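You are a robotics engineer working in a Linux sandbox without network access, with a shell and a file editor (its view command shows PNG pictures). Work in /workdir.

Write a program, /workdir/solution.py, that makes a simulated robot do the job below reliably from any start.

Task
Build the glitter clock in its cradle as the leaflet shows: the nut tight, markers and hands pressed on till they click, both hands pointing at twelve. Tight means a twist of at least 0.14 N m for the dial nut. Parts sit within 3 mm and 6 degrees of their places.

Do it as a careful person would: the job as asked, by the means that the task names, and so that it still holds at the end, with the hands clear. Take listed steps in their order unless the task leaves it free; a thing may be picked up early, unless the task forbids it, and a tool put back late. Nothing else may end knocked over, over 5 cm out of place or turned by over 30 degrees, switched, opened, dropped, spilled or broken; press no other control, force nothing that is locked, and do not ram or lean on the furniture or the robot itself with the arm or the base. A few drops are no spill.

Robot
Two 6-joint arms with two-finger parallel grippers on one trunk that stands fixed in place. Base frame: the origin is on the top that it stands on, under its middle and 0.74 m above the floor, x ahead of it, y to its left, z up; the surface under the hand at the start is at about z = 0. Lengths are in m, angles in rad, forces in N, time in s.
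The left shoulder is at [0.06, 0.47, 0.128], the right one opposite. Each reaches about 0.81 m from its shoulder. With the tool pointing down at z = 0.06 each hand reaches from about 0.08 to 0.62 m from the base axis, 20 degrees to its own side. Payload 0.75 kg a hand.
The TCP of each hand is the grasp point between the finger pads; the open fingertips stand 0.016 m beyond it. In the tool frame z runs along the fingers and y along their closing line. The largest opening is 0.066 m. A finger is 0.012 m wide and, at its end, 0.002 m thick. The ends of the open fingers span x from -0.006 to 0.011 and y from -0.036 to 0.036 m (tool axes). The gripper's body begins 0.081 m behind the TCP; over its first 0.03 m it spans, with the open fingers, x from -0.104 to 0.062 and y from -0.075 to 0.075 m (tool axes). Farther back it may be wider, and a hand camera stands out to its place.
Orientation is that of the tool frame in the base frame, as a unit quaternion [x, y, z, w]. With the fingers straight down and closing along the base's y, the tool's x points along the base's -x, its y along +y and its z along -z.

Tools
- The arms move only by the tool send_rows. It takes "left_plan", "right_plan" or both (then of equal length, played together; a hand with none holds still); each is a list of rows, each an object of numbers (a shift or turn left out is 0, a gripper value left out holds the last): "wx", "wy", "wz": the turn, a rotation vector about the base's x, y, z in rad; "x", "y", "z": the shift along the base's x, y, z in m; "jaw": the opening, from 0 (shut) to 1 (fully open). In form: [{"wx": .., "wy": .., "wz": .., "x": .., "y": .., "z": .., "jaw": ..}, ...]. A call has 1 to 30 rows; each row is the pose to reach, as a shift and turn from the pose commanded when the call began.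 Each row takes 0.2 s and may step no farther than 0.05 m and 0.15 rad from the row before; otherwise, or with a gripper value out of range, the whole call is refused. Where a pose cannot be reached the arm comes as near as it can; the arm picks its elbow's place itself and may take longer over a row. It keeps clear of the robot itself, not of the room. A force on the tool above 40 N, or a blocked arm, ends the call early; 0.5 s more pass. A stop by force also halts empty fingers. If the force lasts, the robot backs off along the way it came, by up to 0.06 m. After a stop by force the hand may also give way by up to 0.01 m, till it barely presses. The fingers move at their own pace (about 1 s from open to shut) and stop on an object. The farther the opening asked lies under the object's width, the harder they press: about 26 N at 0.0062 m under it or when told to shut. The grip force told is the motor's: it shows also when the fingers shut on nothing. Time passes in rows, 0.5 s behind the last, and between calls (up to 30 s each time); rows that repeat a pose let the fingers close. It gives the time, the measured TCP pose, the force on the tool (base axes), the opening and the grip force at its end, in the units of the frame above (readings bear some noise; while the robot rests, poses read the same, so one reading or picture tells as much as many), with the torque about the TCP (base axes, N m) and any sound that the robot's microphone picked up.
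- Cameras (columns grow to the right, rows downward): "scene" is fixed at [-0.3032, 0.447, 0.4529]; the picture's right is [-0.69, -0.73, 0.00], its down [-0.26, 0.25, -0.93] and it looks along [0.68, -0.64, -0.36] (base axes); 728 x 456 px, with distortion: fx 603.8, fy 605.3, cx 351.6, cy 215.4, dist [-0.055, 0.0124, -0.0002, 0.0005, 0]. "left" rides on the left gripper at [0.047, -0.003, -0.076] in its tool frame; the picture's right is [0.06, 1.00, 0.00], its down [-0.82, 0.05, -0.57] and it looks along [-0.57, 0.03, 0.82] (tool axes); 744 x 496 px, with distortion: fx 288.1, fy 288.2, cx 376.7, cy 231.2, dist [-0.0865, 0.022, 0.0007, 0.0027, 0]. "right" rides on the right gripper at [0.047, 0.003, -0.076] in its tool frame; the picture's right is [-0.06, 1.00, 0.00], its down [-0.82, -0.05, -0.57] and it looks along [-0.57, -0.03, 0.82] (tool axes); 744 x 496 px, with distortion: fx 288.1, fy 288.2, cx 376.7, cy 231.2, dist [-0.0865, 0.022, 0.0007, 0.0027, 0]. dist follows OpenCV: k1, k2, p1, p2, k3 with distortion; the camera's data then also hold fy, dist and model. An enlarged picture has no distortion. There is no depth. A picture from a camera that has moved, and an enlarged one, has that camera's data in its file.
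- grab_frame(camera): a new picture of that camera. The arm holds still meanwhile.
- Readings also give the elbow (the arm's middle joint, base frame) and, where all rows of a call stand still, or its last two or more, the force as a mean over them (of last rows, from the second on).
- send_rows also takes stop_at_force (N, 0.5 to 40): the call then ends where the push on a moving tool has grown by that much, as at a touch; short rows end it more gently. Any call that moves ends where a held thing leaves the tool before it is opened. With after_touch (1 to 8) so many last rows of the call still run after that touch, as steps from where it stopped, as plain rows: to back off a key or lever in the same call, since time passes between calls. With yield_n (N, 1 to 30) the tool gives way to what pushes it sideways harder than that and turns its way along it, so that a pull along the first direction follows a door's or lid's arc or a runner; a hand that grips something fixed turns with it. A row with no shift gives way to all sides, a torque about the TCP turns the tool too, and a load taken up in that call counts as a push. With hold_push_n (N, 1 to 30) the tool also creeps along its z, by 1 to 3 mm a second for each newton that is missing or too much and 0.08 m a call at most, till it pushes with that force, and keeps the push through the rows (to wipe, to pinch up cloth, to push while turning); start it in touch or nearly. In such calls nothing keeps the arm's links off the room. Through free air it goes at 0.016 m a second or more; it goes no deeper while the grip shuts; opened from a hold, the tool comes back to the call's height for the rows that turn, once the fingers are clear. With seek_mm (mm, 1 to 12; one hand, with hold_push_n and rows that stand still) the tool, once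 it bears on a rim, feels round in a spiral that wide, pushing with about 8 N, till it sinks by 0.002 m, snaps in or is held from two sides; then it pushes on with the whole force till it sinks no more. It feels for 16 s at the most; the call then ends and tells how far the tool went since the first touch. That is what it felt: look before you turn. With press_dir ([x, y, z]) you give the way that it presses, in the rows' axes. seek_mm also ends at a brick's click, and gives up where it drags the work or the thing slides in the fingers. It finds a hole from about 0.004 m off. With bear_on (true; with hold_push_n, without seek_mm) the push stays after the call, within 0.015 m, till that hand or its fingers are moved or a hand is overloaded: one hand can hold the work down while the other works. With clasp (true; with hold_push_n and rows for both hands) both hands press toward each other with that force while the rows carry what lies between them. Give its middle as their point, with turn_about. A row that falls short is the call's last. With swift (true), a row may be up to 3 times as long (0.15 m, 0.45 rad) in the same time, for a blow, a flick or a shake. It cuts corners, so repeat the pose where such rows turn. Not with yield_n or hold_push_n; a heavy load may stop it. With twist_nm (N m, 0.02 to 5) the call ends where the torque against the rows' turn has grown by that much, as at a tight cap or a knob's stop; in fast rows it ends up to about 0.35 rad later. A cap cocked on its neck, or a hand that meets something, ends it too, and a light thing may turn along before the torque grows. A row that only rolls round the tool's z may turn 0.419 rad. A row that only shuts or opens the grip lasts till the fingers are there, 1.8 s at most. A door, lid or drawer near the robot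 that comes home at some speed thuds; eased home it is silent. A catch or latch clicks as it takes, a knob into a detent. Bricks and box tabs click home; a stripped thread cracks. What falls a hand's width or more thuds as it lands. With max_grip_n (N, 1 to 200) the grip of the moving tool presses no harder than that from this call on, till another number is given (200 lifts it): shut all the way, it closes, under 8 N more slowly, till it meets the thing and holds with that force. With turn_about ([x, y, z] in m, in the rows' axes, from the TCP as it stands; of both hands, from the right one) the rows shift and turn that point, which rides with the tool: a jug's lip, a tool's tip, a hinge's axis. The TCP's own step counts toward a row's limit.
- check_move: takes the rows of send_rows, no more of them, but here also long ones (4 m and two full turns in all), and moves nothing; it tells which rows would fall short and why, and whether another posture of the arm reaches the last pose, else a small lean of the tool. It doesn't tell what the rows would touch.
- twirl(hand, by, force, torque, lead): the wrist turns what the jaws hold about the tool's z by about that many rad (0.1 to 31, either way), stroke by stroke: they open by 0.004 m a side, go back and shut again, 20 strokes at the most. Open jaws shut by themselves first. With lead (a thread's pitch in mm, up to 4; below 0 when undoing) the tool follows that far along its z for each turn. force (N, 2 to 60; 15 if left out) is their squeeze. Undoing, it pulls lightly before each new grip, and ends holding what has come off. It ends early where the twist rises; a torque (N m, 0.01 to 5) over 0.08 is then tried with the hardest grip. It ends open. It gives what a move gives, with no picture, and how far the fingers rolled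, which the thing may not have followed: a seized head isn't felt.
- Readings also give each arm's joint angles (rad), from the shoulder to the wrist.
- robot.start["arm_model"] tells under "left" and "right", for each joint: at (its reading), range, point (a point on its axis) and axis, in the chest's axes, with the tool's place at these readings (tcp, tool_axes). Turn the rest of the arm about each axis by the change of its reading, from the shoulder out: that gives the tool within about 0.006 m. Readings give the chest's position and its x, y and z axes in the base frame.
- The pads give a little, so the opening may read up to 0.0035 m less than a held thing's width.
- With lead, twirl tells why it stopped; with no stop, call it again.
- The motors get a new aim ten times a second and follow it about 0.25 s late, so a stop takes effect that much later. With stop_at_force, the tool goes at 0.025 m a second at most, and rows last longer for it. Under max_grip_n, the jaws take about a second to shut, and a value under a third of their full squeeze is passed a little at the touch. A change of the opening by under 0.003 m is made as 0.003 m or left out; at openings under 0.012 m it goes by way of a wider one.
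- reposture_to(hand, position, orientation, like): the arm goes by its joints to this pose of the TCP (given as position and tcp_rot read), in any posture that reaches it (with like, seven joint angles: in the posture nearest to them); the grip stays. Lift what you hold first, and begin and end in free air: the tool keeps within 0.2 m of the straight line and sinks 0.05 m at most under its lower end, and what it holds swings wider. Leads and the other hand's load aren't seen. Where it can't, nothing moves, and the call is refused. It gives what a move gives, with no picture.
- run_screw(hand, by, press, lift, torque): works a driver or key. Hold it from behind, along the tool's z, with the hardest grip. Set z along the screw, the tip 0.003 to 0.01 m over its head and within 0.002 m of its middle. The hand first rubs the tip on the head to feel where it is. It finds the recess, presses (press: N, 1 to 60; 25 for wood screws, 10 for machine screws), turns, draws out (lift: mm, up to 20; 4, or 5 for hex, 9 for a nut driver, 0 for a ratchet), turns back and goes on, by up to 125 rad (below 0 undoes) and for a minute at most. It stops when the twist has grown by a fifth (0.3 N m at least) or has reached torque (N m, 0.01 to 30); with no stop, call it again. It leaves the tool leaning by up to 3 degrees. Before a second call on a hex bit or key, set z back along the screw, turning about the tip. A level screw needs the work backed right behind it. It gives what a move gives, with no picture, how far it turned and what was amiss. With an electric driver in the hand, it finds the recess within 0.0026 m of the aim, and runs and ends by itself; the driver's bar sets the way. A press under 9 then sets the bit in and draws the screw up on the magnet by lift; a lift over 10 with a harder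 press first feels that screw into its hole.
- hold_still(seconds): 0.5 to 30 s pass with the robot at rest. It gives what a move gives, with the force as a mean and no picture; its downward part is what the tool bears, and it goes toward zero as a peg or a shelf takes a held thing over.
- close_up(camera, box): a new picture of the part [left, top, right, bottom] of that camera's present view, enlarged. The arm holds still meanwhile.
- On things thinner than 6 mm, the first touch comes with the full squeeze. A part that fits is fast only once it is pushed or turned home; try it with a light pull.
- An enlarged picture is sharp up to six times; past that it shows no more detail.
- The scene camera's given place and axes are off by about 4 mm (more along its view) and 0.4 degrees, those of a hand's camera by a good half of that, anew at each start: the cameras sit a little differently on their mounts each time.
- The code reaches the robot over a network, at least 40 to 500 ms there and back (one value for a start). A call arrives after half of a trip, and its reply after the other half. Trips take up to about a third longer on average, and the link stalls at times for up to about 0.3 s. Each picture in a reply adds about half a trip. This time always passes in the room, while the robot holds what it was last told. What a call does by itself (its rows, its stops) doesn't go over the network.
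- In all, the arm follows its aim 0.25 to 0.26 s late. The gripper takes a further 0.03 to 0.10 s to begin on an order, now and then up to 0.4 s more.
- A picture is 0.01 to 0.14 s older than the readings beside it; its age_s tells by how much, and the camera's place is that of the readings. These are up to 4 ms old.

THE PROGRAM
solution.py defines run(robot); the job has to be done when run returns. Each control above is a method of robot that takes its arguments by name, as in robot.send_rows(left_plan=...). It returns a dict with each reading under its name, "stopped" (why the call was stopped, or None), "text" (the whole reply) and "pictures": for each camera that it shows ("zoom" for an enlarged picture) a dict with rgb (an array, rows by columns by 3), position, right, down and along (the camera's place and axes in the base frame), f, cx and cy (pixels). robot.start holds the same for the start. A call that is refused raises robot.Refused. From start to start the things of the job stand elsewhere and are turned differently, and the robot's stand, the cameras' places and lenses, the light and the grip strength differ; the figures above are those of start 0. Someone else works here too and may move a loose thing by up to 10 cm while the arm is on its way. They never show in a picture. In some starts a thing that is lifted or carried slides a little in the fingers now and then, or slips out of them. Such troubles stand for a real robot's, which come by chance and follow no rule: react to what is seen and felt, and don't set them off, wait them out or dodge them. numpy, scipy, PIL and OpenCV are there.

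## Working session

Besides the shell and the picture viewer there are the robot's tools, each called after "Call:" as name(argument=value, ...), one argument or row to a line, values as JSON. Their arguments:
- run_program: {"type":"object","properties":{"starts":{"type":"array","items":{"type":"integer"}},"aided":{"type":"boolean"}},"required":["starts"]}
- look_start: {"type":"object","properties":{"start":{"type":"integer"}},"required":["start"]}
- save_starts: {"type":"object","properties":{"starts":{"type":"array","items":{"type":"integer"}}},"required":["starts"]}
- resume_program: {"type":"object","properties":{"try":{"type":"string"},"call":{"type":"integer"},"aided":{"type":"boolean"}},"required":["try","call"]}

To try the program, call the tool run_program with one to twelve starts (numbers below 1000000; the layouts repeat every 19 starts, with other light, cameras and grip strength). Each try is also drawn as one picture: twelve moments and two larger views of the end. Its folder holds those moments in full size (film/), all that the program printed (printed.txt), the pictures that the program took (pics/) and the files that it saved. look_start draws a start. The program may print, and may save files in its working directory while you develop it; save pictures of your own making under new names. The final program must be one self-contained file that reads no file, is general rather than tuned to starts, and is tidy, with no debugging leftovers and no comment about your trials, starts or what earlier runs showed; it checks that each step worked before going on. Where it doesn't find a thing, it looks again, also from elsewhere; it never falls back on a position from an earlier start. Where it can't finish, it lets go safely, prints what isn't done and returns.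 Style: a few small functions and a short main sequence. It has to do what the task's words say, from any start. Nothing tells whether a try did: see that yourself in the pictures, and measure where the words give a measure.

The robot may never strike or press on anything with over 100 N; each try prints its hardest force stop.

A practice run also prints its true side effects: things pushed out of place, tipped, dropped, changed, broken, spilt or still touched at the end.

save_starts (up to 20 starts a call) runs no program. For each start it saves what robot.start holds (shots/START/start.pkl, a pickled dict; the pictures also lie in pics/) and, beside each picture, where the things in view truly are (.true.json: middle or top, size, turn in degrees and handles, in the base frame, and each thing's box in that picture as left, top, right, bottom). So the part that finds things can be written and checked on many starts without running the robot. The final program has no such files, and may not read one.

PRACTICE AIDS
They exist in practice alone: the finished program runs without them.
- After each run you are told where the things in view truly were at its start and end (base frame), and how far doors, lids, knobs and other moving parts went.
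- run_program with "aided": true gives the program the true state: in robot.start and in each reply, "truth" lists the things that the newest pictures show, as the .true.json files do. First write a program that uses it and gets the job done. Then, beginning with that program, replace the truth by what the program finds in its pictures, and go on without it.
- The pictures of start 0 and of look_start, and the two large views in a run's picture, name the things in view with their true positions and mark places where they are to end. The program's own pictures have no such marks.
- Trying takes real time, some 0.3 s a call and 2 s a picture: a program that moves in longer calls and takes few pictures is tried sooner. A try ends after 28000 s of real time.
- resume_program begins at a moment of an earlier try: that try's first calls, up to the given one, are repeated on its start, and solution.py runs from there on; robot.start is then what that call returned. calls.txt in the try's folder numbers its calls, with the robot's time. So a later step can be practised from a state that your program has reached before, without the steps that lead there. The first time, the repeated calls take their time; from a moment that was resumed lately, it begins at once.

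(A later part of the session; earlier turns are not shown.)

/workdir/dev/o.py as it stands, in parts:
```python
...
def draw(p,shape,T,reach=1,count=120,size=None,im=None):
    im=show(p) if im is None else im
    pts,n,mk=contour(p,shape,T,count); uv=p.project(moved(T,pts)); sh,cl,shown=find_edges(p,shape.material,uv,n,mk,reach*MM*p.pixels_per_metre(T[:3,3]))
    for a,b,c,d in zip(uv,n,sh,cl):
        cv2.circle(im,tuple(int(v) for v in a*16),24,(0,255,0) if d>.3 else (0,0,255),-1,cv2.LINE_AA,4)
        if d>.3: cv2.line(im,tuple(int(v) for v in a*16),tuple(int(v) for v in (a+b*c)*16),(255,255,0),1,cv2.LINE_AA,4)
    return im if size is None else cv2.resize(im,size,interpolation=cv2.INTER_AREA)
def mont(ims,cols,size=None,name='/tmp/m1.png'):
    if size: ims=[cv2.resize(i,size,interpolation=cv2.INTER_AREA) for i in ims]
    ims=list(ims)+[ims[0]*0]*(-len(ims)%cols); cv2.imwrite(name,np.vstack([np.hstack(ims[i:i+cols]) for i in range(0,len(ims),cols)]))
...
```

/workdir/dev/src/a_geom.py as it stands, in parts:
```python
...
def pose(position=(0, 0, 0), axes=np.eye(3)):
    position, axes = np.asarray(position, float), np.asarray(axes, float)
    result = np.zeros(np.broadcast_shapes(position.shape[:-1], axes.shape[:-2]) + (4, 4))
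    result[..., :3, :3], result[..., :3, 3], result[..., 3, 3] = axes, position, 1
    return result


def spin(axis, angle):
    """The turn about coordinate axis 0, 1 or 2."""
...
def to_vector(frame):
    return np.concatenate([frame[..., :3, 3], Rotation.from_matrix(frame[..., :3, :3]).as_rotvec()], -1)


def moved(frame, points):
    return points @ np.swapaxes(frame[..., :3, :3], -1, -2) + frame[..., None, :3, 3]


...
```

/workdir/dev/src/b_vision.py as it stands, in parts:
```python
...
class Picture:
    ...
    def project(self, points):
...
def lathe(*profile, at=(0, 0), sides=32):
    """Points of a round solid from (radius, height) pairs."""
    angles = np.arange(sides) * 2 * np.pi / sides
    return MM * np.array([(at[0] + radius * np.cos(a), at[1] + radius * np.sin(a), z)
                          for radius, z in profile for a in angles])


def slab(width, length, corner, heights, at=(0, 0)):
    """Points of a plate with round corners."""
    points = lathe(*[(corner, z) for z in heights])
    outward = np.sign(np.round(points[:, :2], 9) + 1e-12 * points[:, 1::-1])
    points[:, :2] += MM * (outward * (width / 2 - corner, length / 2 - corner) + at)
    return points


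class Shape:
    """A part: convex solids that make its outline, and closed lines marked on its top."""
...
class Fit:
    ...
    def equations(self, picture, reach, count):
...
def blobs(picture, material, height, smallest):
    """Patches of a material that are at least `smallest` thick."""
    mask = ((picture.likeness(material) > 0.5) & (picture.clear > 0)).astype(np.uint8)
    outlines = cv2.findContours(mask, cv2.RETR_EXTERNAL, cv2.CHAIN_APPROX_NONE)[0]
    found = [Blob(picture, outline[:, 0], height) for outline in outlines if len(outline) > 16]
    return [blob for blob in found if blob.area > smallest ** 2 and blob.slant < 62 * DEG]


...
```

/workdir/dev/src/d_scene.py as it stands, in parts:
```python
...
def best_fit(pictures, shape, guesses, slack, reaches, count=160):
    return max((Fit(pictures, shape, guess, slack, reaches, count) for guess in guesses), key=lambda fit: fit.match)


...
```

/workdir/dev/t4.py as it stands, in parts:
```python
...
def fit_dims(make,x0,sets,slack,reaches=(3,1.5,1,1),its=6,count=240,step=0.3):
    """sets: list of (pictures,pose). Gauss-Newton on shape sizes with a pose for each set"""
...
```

View /tmp/m1.png

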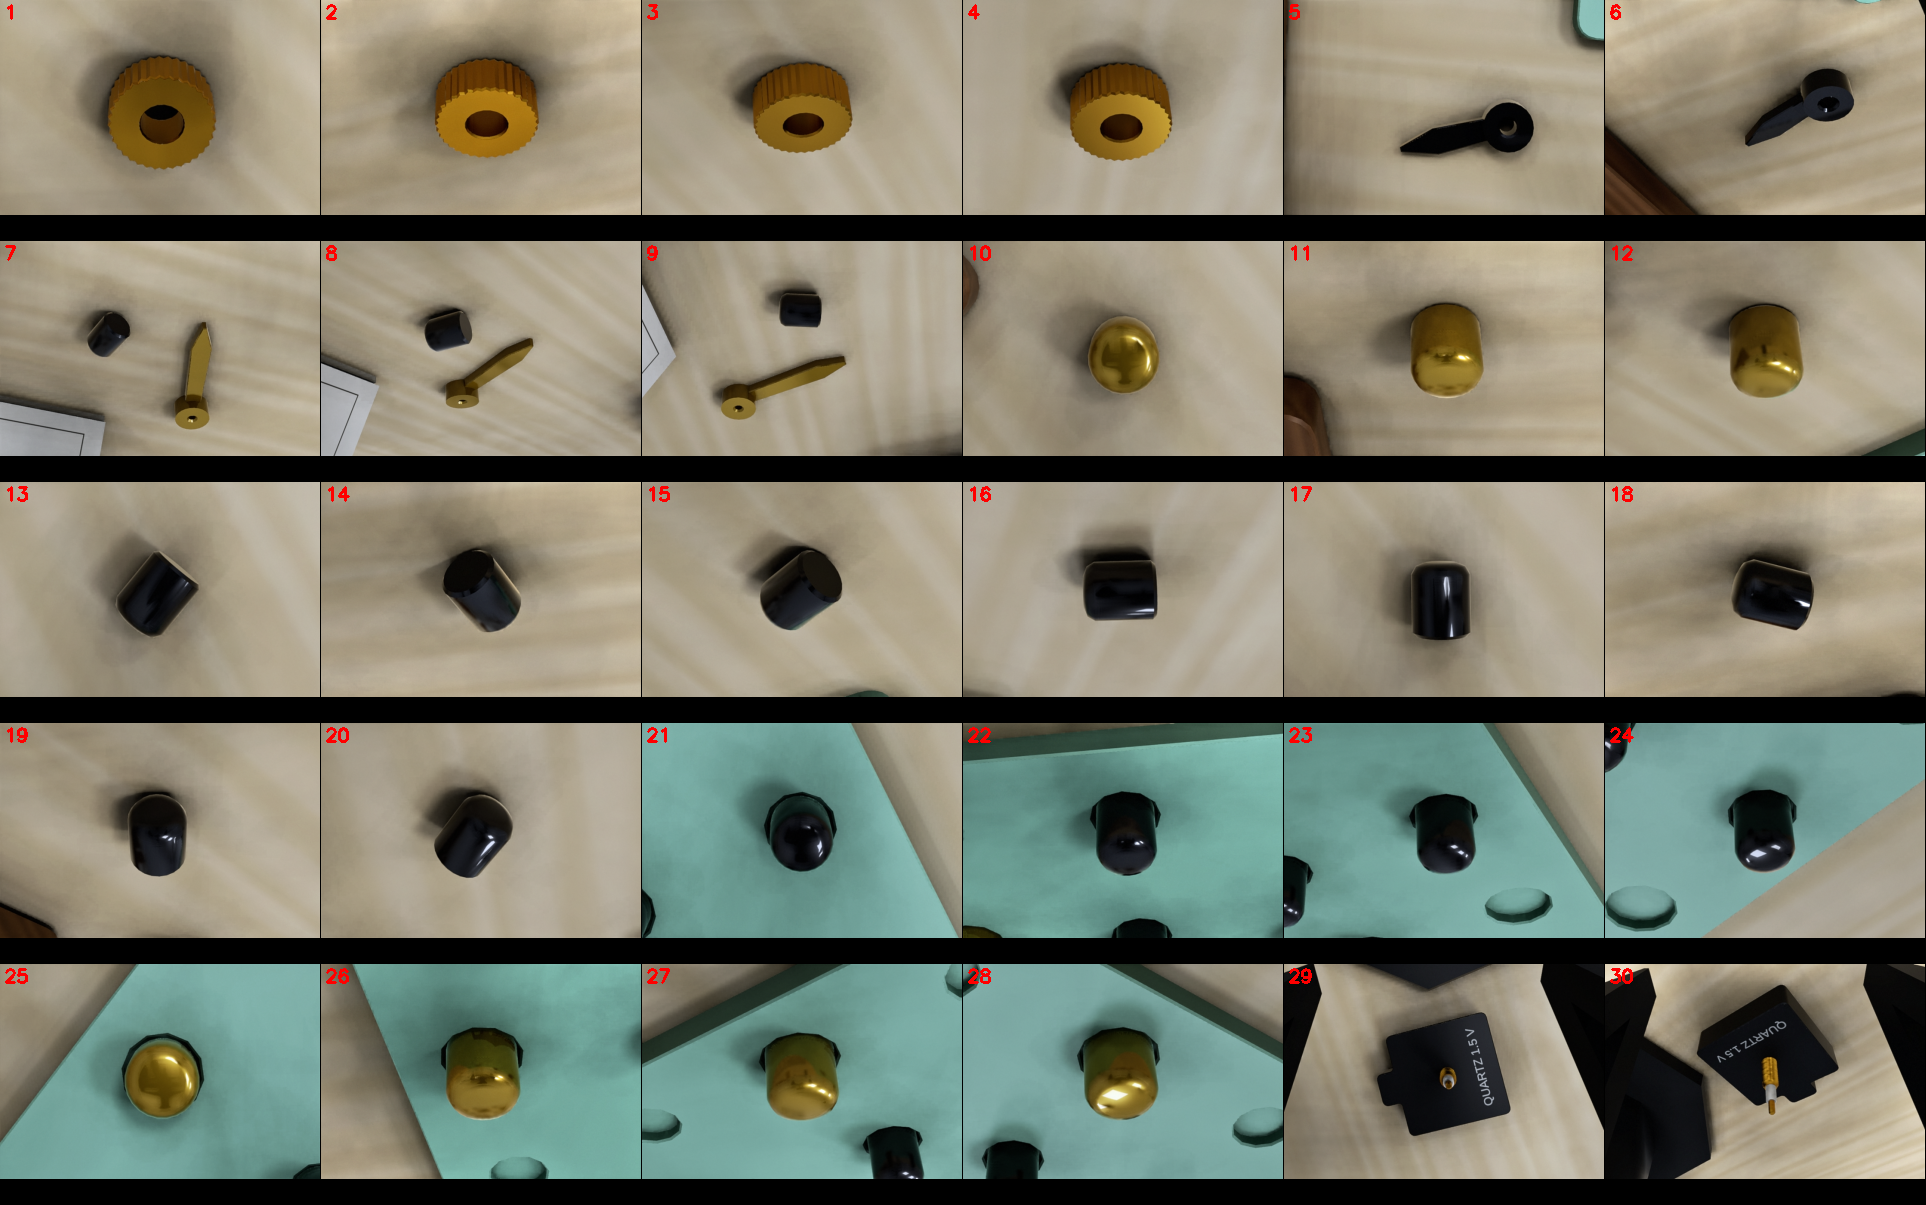

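```bash
cd /workdir/dev; export OMP_NUM_THREADS=1 OPENBLAS_NUM_THREADS=1; (echo "from o import *"; sed -n 2,20p t4.py) > fd.py; cat > /tmp/a.py <<'E'
import sys; sys.path.insert(0,'/workdir/dev')
from fd import *
r=Run('018'); P=lambda *k:[r.pic(i) for i in k]; ims=[]
def mk(rad,h,f,c): return lathe((rad-c,0),(rad,c),*[(rad-f*(1-np.cos(a)),h-f*(1-np.sin(a))) for a in np.linspace(0,np.pi/2,5)])
def go(make,x0,sets,slack,k=0):
    x,T=fit_dims(make,x0,sets,slack,(3,2,1,.6,.5),8,160); print([np.round(to_vector(t)*1e3,1) for t in T]); ims.append(draw(sets[0][0][k],make(*x),T[0],.5,120,(600,400))); return x,T
go(lambda a,h:Shape('n',gold,[lathe((a,0),(a,h))]),[11,9],[(P(1,2,3,4),pose((.441,-.04,0)))],(5,5,1,.1,.1,.1),1)
go(lambda *a:Shape('n',gold,[mk(*a)]),[8,16,4,.8],[(P(10,11,12),pose((.321,-.142,0)))],(5,5,1,.1,.1,.1),1)
S=Shape('s',black,[mk(6.5,16,3,.8)]); sets=[]
for ks,c in(((13,14,15,16),(.239,-.134)),((17,18,19,20),(.281,-.198))):
    fs=[Fit(P(*ks),S,pose((*c,.0065))@spin(2,a*DEG)@spin(1,np.pi/2)@pose((0,0,-.008)),(1,5,5,30,.1,.1),(4,2,1,.5),100) for a in range(0,360,45)]
    print([(round(f.match,2),round(np.arctan2(f.pose[1,2],f.pose[0,2])/DEG)) for f in fs]); sets.append((P(*ks),max(fs,key=lambda f:f.match).pose))
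go(lambda *a:Shape('n',black,[mk(*a)]),[6.5,16,3,.8],sets,(1,5,5,30,1,.1),3)
def hand(mat):
    def f(rad,hub,length,sh,w0,w1,wt,th,z0):
        blade=[(side*x,y,z) for x,y in((w0,5),(w1,sh),(wt,length)) for side in(-1,1) for z in(z0,z0+th)]
        return Shape('h',mat,[lathe((rad,0),(rad,hub)),MM*np.array(blade)])
    return f
for ks,mat,x0 in(((5,6),black,[8,8,35,24,3,4.5,.8,2.5,0]),((7,8,9),gold,[8,7,53,42,3,4.5,.8,2.5,0])):
    ps=P(*ks); b=max(blobs(ps[0],mat,.003,.005),key=lambda b:b.length*(b.width<.03)); print(b.middle,b.length,b.width)
    f=best_fit(ps,hand(mat)(*x0),[pose((*b.middle,0))@spin(2,b.direction+a)@pose((0,.008-b.length/2,0)) for a in(np.pi/2,-np.pi/2)],(5,5,.5,.1,.1,10),(4,2,1))
    go(hand(mat),x0,[(ps,f.pose)],(5,5,.5,.5,.5,10),1)
go(lambda w,c,h,tw,tl,tc:Shape('m',black,[slab(w,w,c,(0,h)),slab(tw,20,tc,(0,h),at=(0,w/2+tl-10))]),[56,3,16,18,10,3],[(P(29,30,31),pose((.116,-.324,0))@spin(2,-98*DEG))],(5,5,1,.1,.1,5),1)
mont(ims,3)
E
python3 /tmp/a.py
```

```text
dims [10.99  8.39] +- [0.06 0.2 ] match [0.43]
[array([441.7, -39.3,   0.5,  -0.4,   0. ,  -0. ])]
dims [ 7.89 15.64  2.48  0.05] +- [0.06 0.55 0.85 0.28] match [0.68]
[array([ 321.9, -141.3,    0.4,   -0.1,    0. ,    0. ])]
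[(np.float64(0.44), 19), (np.float64(0.44), 20), (np.float64(0.12), 85), (np.float64(0.14), 134), (np.float64(0.34), -163), (np.float64(0.36), -157), (np.float64(0.1), -89), (np.float64(0.1), -46)]
[(np.float64(0.12), 9), (np.float64(0.44), 50), (np.float64(0.32), 57), (np.float64(0.16), 141), (np.float64(0.12), -178), (np.float64(0.45), -131), (np.float64(0.09), -98), (np.float64(0.16), -38)]
dims [ 6.29 15.68  2.32  0.95] +- [0.03 0.15 0.26 0.15] match [0.56 0.73]
[array([ 232.5, -136.6,    6.5, -269.6, 1544.4,  272.1]), array([  287.9,  -191.3,     7.3,  1720.2,   803.6, -1686.8])]
[ 0.3982 -0.1698] 0.0513298325240612 0.001400303328409791
dims [ 9.31  8.   35.13 25.51  3.    3.95  1.2   2.5  -0.98] +- [1.26 3.   3.   2.75 3.   0.64 3.   3.   1.18] match [0.2]
[array([  385.2,  -174.5,     0.3,     0.9,    -0.5, -1547.7])]
[0.5069 0.0705] 0.07152016460895538 0.016251694411039352
dims [ 7.73  8.53 53.78 41.    2.84  3.76  0.09  5.   -0.75] +- [0.12 0.26 0.5  0.63 0.46 0.12 0.3  0.29 0.26] match [0.7]
[array([ 525.8,   77.3,    0.1,   -1.4,   -2.4, 1815.6])]
dims [55.96  3.67 15.68 18.03  9.98  3.27] +- [0.12 0.37 0.3  0.42 0.19 0.34] match [0.68]
[array([  115.6,  -321.1,     0.2,    -0.9,     2.2, -1711. ])]
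```

View /tmp/m1.png

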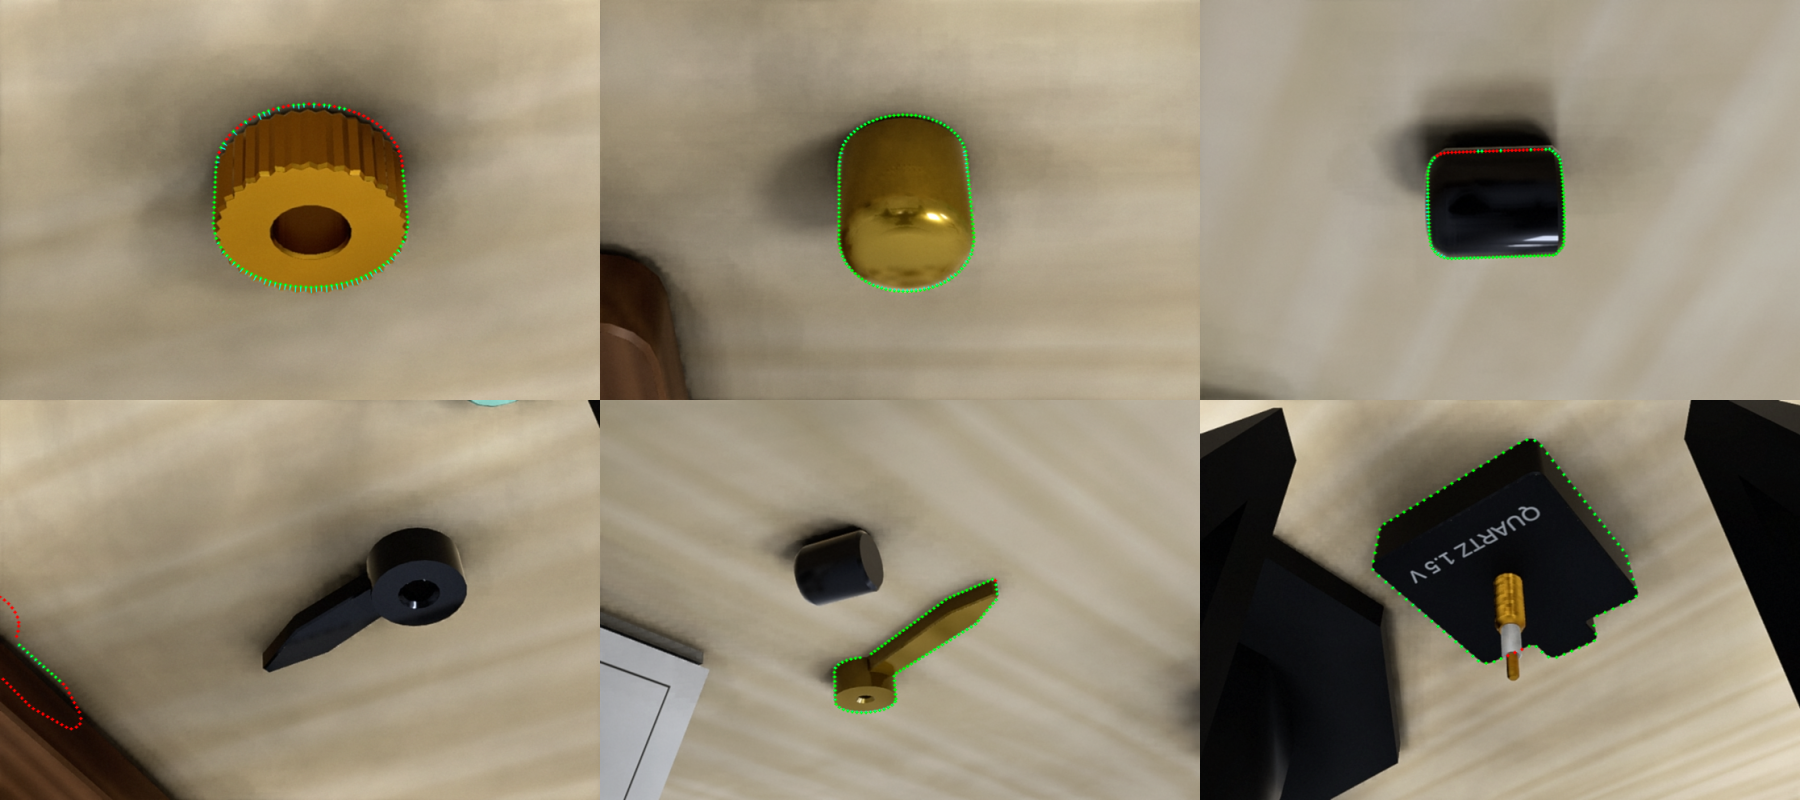

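```bash
cd /workdir/dev; export OMP_NUM_THREADS=1 OPENBLAS_NUM_THREADS=1; cat > /tmp/a.py <<'E'
import sys; sys.path.insert(0,'/workdir/dev')
from fd import *
r=Run('018'); P=lambda *k:[r.pic(i) for i in k]; ims=[]
def mk(rad,h,f,c): return lathe((rad-c,0),(rad,c),*[(rad-f*(1-np.cos(a)),h-f*(1-np.sin(a))) for a in np.linspace(0,np.pi/2,5)])
def hand(mat):
    def f(rad,hub,length,sh,w0,w1,wt,th):
        blade=[(side*x,y,z) for x,y in((w0,5),(w1,sh),(wt,length)) for side in(-1,1) for z in(0,th)]
        return Shape('h',mat,[lathe((rad,0),(rad,hub)),MM*np.array(blade)])
    return f
for ks,mat,x0 in(((5,6),black,[8,8,35,24,3,4.5,.8,3]),((7,8,9),gold,[8,8,53,42,3,4,.8,3])):
    ps=P(*ks); b=max(blobs(ps[0],mat,.003,.005),key=lambda b:b.length*(.01<b.width<.03))
    f=best_fit(ps,hand(mat)(*x0),[pose((*b.middle,0))@spin(2,b.direction+a)@pose((0,.008-b.length/2,0)) for a in(np.pi/2,-np.pi/2)],(5,5,.5,.1,.1,10),(4,2,1))
    x,T=fit_dims(hand(mat),x0,[(ps,f.pose)],(5,5,.5,.5,.5,10),(3,2,1,.6,.5),8,160)
S=Shape('s',black,[mk(6.3,15.7,2.4,.9)])
for ks,c,a in(((13,14,15,16),(.239,-.134),20),((17,18,19,20),(.281,-.198),-131)):
    T=Fit(P(*ks),S,pose((*c,.0065))@spin(2,a*DEG)@spin(1,np.pi/2)@pose((0,0,-.008)),(1,5,5,30,.1,.1),(4,2,1,.5),100).pose
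    for p in P(*ks):
        out=[]
        for F in(T,T@pose((0,0,.0157))@spin(0,np.pi)):
            f=Fit([p],S,F,(3,3,3,30,3,.1),(1,.5,.4),160); E=f.equations(p,.5*MM,160); out.append((round(f.match,2),round((E[:,7]/(1+(E[:,6]/.0001)**2)).sum())))
        v=p.camera[:3,3]-T[:3,3]; print(round(np.arccos(v@T[:3,2]/norm(v))/DEG),out)
        m=p.project(moved(T,np.array([[0,0,.008]])))[0].astype(int); im=np.clip(p.data['rgb'][:,:,::-1].astype(float)**.6*11,0,255).astype(np.uint8).copy(); ims.append(im[m[1]-130:m[1]+130,m[0]-130:m[0]+130])
mont(ims,4,(460,460))
E
python3 /tmp/a.py
```

```text
dims [ 7.97  8.15 35.56 24.21  3.    4.41  1.11  2.96] +- [0.19 0.47 0.49 0.81 3.   0.16 0.21 0.53] match [0.49]
dims [ 7.72  8.73 54.25 41.49  2.92  3.77  0.04  4.94] +- [0.13 0.2  0.43 0.6  0.42 0.1  0.23 0.22] match [0.67]
94 [(np.float64(0.75), 112), (np.float64(0.62), 93)]
129 [(np.float64(0.45), 63), (np.float64(0.44), 59)]
124 [(np.float64(0.7), 98), (np.float64(0.65), 93)]
86 [(np.float64(0.65), 98), (np.float64(0.55), 84)]
79 [(np.float64(0.9), 130), (np.float64(0.77), 114)]
71 [(np.float64(0.91), 125), (np.float64(0.84), 120)]
35 [(np.float64(0.84), 115), (np.float64(0.78), 104)]
50 [(np.float64(0.74), 102), (np.float64(0.6), 86)]
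```

View /tmp/m1.png

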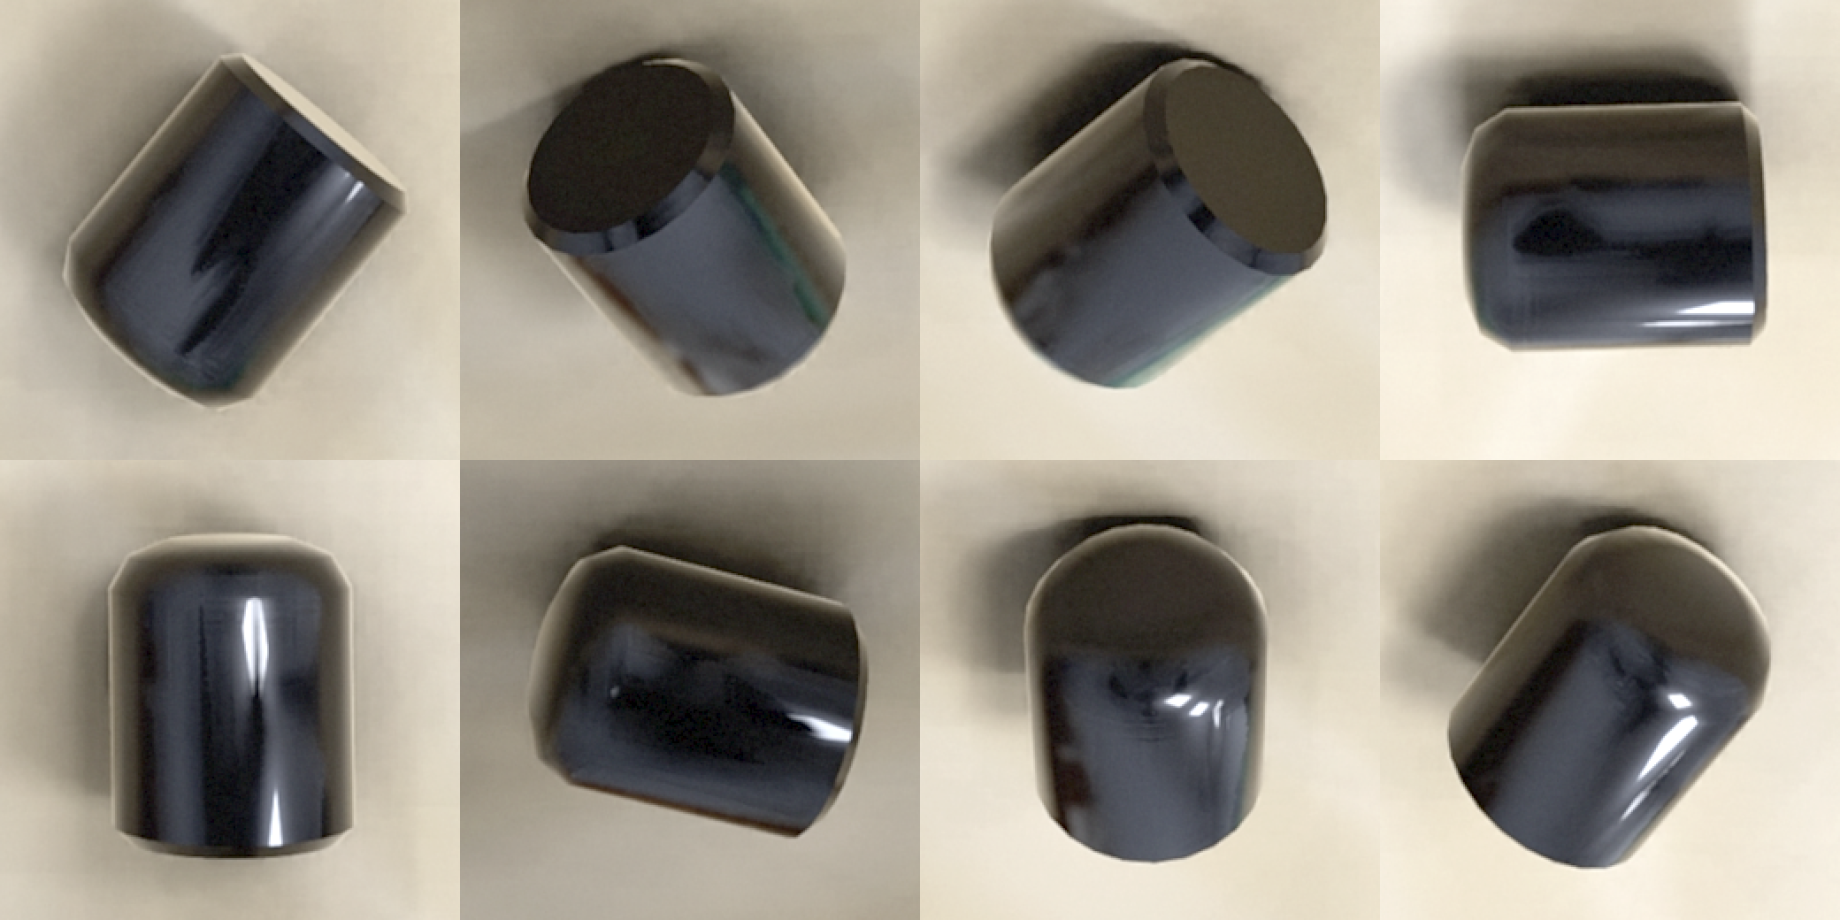

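```bash
cd /workdir/dev; export OMP_NUM_THREADS=1 OPENBLAS_NUM_THREADS=1; cat > /tmp/a.py <<'E'
import sys; sys.path.insert(0,'/workdir/dev')
from fd import *
r=Run('018'); P=lambda *k:[r.pic(i) for i in k]
def mk(rad,h,c,a,b,e,g): return lathe((rad-c,0),(rad,c),(rad,h-a),(rad-b,h-e),(rad-g,h))
S=Shape('s',black,[mk(6.3,15.7,.8,2.4,1.2,.7,3)]); sets=[]
for ks,c,a in(((13,14,15,16),(.239,-.134),20),((17,18,19,20),(.281,-.198),-131)):
    T=Fit(P(*ks),S,pose((*c,.0065))@spin(2,a*DEG)@spin(1,np.pi/2)@pose((0,0,-.008)),(1,5,5,30,.1,.1),(4,2,1,.5),100).pose; sets+=[([p],T) for p in P(*ks)]
fit_dims(lambda rad,h,c,a,b,g:Shape('n',black,[mk(rad,h,c,a,b,.6,g)]),[6.3,15.7,.8,2.4,1.2,3],sets,(.3,.3,.3,1,1,.1),(.6,.5,.4),8,240)
fit_dims(lambda rad,h,a,b:Shape('n',gold,[mk(rad,h,.8,a,b,.6,3.5)]),[8,16,2.4,1.2],[([p],pose((.3219,-.1413,0))) for p in P(10,11,12)],(.3,.3,.3,.1,.1,.1),(.6,.5,.4),8,240)
E
python3 /tmp/a.py
```

```text
dims [ 6.31 15.76  0.85  2.22  1.05  3.16] +- [0.02 0.11 0.12 0.17 0.13 0.47] match [0.78 0.41 0.64 0.71 0.88 0.9  0.83 0.76]
dims [ 7.86 16.25  1.91  0.9 ] +- [0.05 0.47 0.52 0.56] match [0.59 0.84 0.69]
```

```bash
cd /workdir; ls; ls dev dev/src runs; wc -l dev/src/*.py; cat dev/src/a_geom.py
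```

```text
dev
pics
runs
shots
solution.py
start0
dev:
__pycache__
ba_dial.py
cp
d1.py
dl.py
fd.py
h.py
mont.py
o.py
reg.py
src
t1.py
t10.py
t11.py
t12.py
t2.py
t3.py
t4.py
t5.py
t6.py
t7.py
t8.py
t9.py
tpl.npy
vw.py
x1.py

dev/src:
__pycache__
a_geom.py
b_vision.py
c_arm.py
d_scene.py
e_survey.py

runs:
002_start1
003_start0
004_start0
005_start0
006_start0
007_start0
007_start1
007_start11
007_start2
007_start8
008_start0
009_start1
010_start1
011_start0
011_start13
011_start16
011_start3
011_start5
011_start9
012_start0
012_start3
013_start0
013_start3
014_start0
015_start0
016_start0
016_start101
016_start202
016_start303
017_start0
018_start0
  101 dev/src/a_geom.py
  331 dev/src/b_vision.py
  192 dev/src/c_arm.py
  121 dev/src/d_scene.py
   82 dev/src/e_survey.py
  827 total
import itertools

import cv2
import numpy as np
from scipy.optimize import least_squares
from scipy.spatial.transform import Rotation

MM = 0.001
DEG = np.pi / 180
inv = np.linalg.inv
norm = np.linalg.norm


# ---------------------------------------------------------------- poses (4 x 4, also stacked)

def pose(position=(0, 0, 0), axes=np.eye(3)):
    position, axes = np.asarray(position, float), np.asarray(axes, float)
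    result = np.zeros(np.broadcast_shapes(position.shape[:-1], axes.shape[:-2]) + (4, 4))
    result[..., :3, :3], result[..., :3, 3], result[..., 3, 3] = axes, position, 1
    return result


def spin(axis, angle):
    """The turn about coordinate axis 0, 1 or 2."""
    result = pose(np.zeros(np.shape(angle) + (3,)))
    i, j = (axis + 1) % 3, (axis + 2) % 3
    result[..., i, i] = result[..., j, j] = np.cos(angle)
    result[..., j, i], result[..., i, j] = np.sin(angle), -np.sin(angle)
    return result


def from_vector(vector):
    """The pose for a shift followed by a rotation vector."""
    vector = np.array(vector, float)
    return pose(vector[..., :3], Rotation.from_rotvec(vector[..., 3:]).as_matrix())


def to_vector(frame):
    return np.concatenate([frame[..., :3, 3], Rotation.from_matrix(frame[..., :3, :3]).as_rotvec()], -1)


def moved(frame, points):
    return points @ np.swapaxes(frame[..., :3, :3], -1, -2) + frame[..., None, :3, 3]


def difference(goal, start):
    """Shift and turn from one pose to another, in the base's axes."""
    turn = goal[..., :3, :3] @ np.swapaxes(start[..., :3, :3], -1, -2)
    return to_vector(pose(goal[..., :3, 3] - start[..., :3, 3], turn))


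def raised(frame, height):
    return pose((0, 0, height)) @ frame


def heading(frame):
    return np.arctan2(frame[1, 0], frame[0, 0])


def wrapped(angle):
    return (angle + np.pi) % (2 * np.pi) - np.pi


def downward(yaw, pitch=0.0):
    """The tool pointing down with its camera behind it, seen along yaw; pitch swings the fingers ahead."""
    return spin(2, yaw) @ spin(1, np.pi - np.asarray(pitch))


# ---------------------------------------------------------------- kinematics

# The program's tool frame lies between the fingertips: TIP is its place in the frame of the TCP.
UPPER_ARM, FOREARM, TIP = np.array([0.05955, 0, 0.3]), 0.3, np.array([0.0028, 0, 0.016])
HAND = TIP + (0, 0, 0.1997)
LINKS = [(2, pose()), (1, pose(UPPER_ARM)), (1, pose((FOREARM, 0, 0))), (0, pose()), (1, pose()),
         (0, spin(1, np.pi / 2) @ pose(HAND))]
JOINT_LOW = np.array([-2.0, -1.2, -1.25, -1.9, 0.2, -2.9])
JOINT_HIGH = np.array([2.0, 1.17, 1.45, 1.9, 2.1, 2.9])


def link_frames(joints, shoulder):
    """The frame at the end of each link; the last one is the tool's."""
    frames = [pose(shoulder)]
    for index, (axis, link) in enumerate(LINKS):
        frames.append(frames[-1] @ spin(axis, joints[..., index]) @ link)
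    return frames[1:]


def solve_joints(tool, shoulder):
    """Elbow-up joint angles for a tool pose; NaN where it is out of reach."""
    wrist = tool[..., :3, 3] - tool[..., :3, :3] @ HAND - shoulder
    upper, bend, span = norm(UPPER_ARM), np.arctan2(UPPER_ARM[0], UPPER_ARM[2]), norm(wrist, axis=-1)
    with np.errstate(invalid="ignore"):
        at_shoulder = np.arccos((upper ** 2 + span ** 2 - FOREARM ** 2) / (2 * upper * span))
        at_elbow = np.arccos((upper ** 2 + FOREARM ** 2 - span ** 2) / (2 * upper * FOREARM))
    waist = np.arctan2(wrist[..., 1], wrist[..., 0])
    lean = np.arccos(wrist[..., 2] / span) - at_shoulder - bend
    elbow = np.pi / 2 - at_elbow + bend
    rest = spin(1, -lean - elbow) @ spin(2, -waist) @ tool @ spin(1, -np.pi / 2)
    return np.stack([waist, lean, elbow, np.arctan2(rest[..., 1, 0], -rest[..., 2, 0]),
                     np.arccos(np.clip(rest[..., 0, 0], -1, 1)),
                     np.arctan2(rest[..., 0, 1], rest[..., 0, 2])], -1)
```

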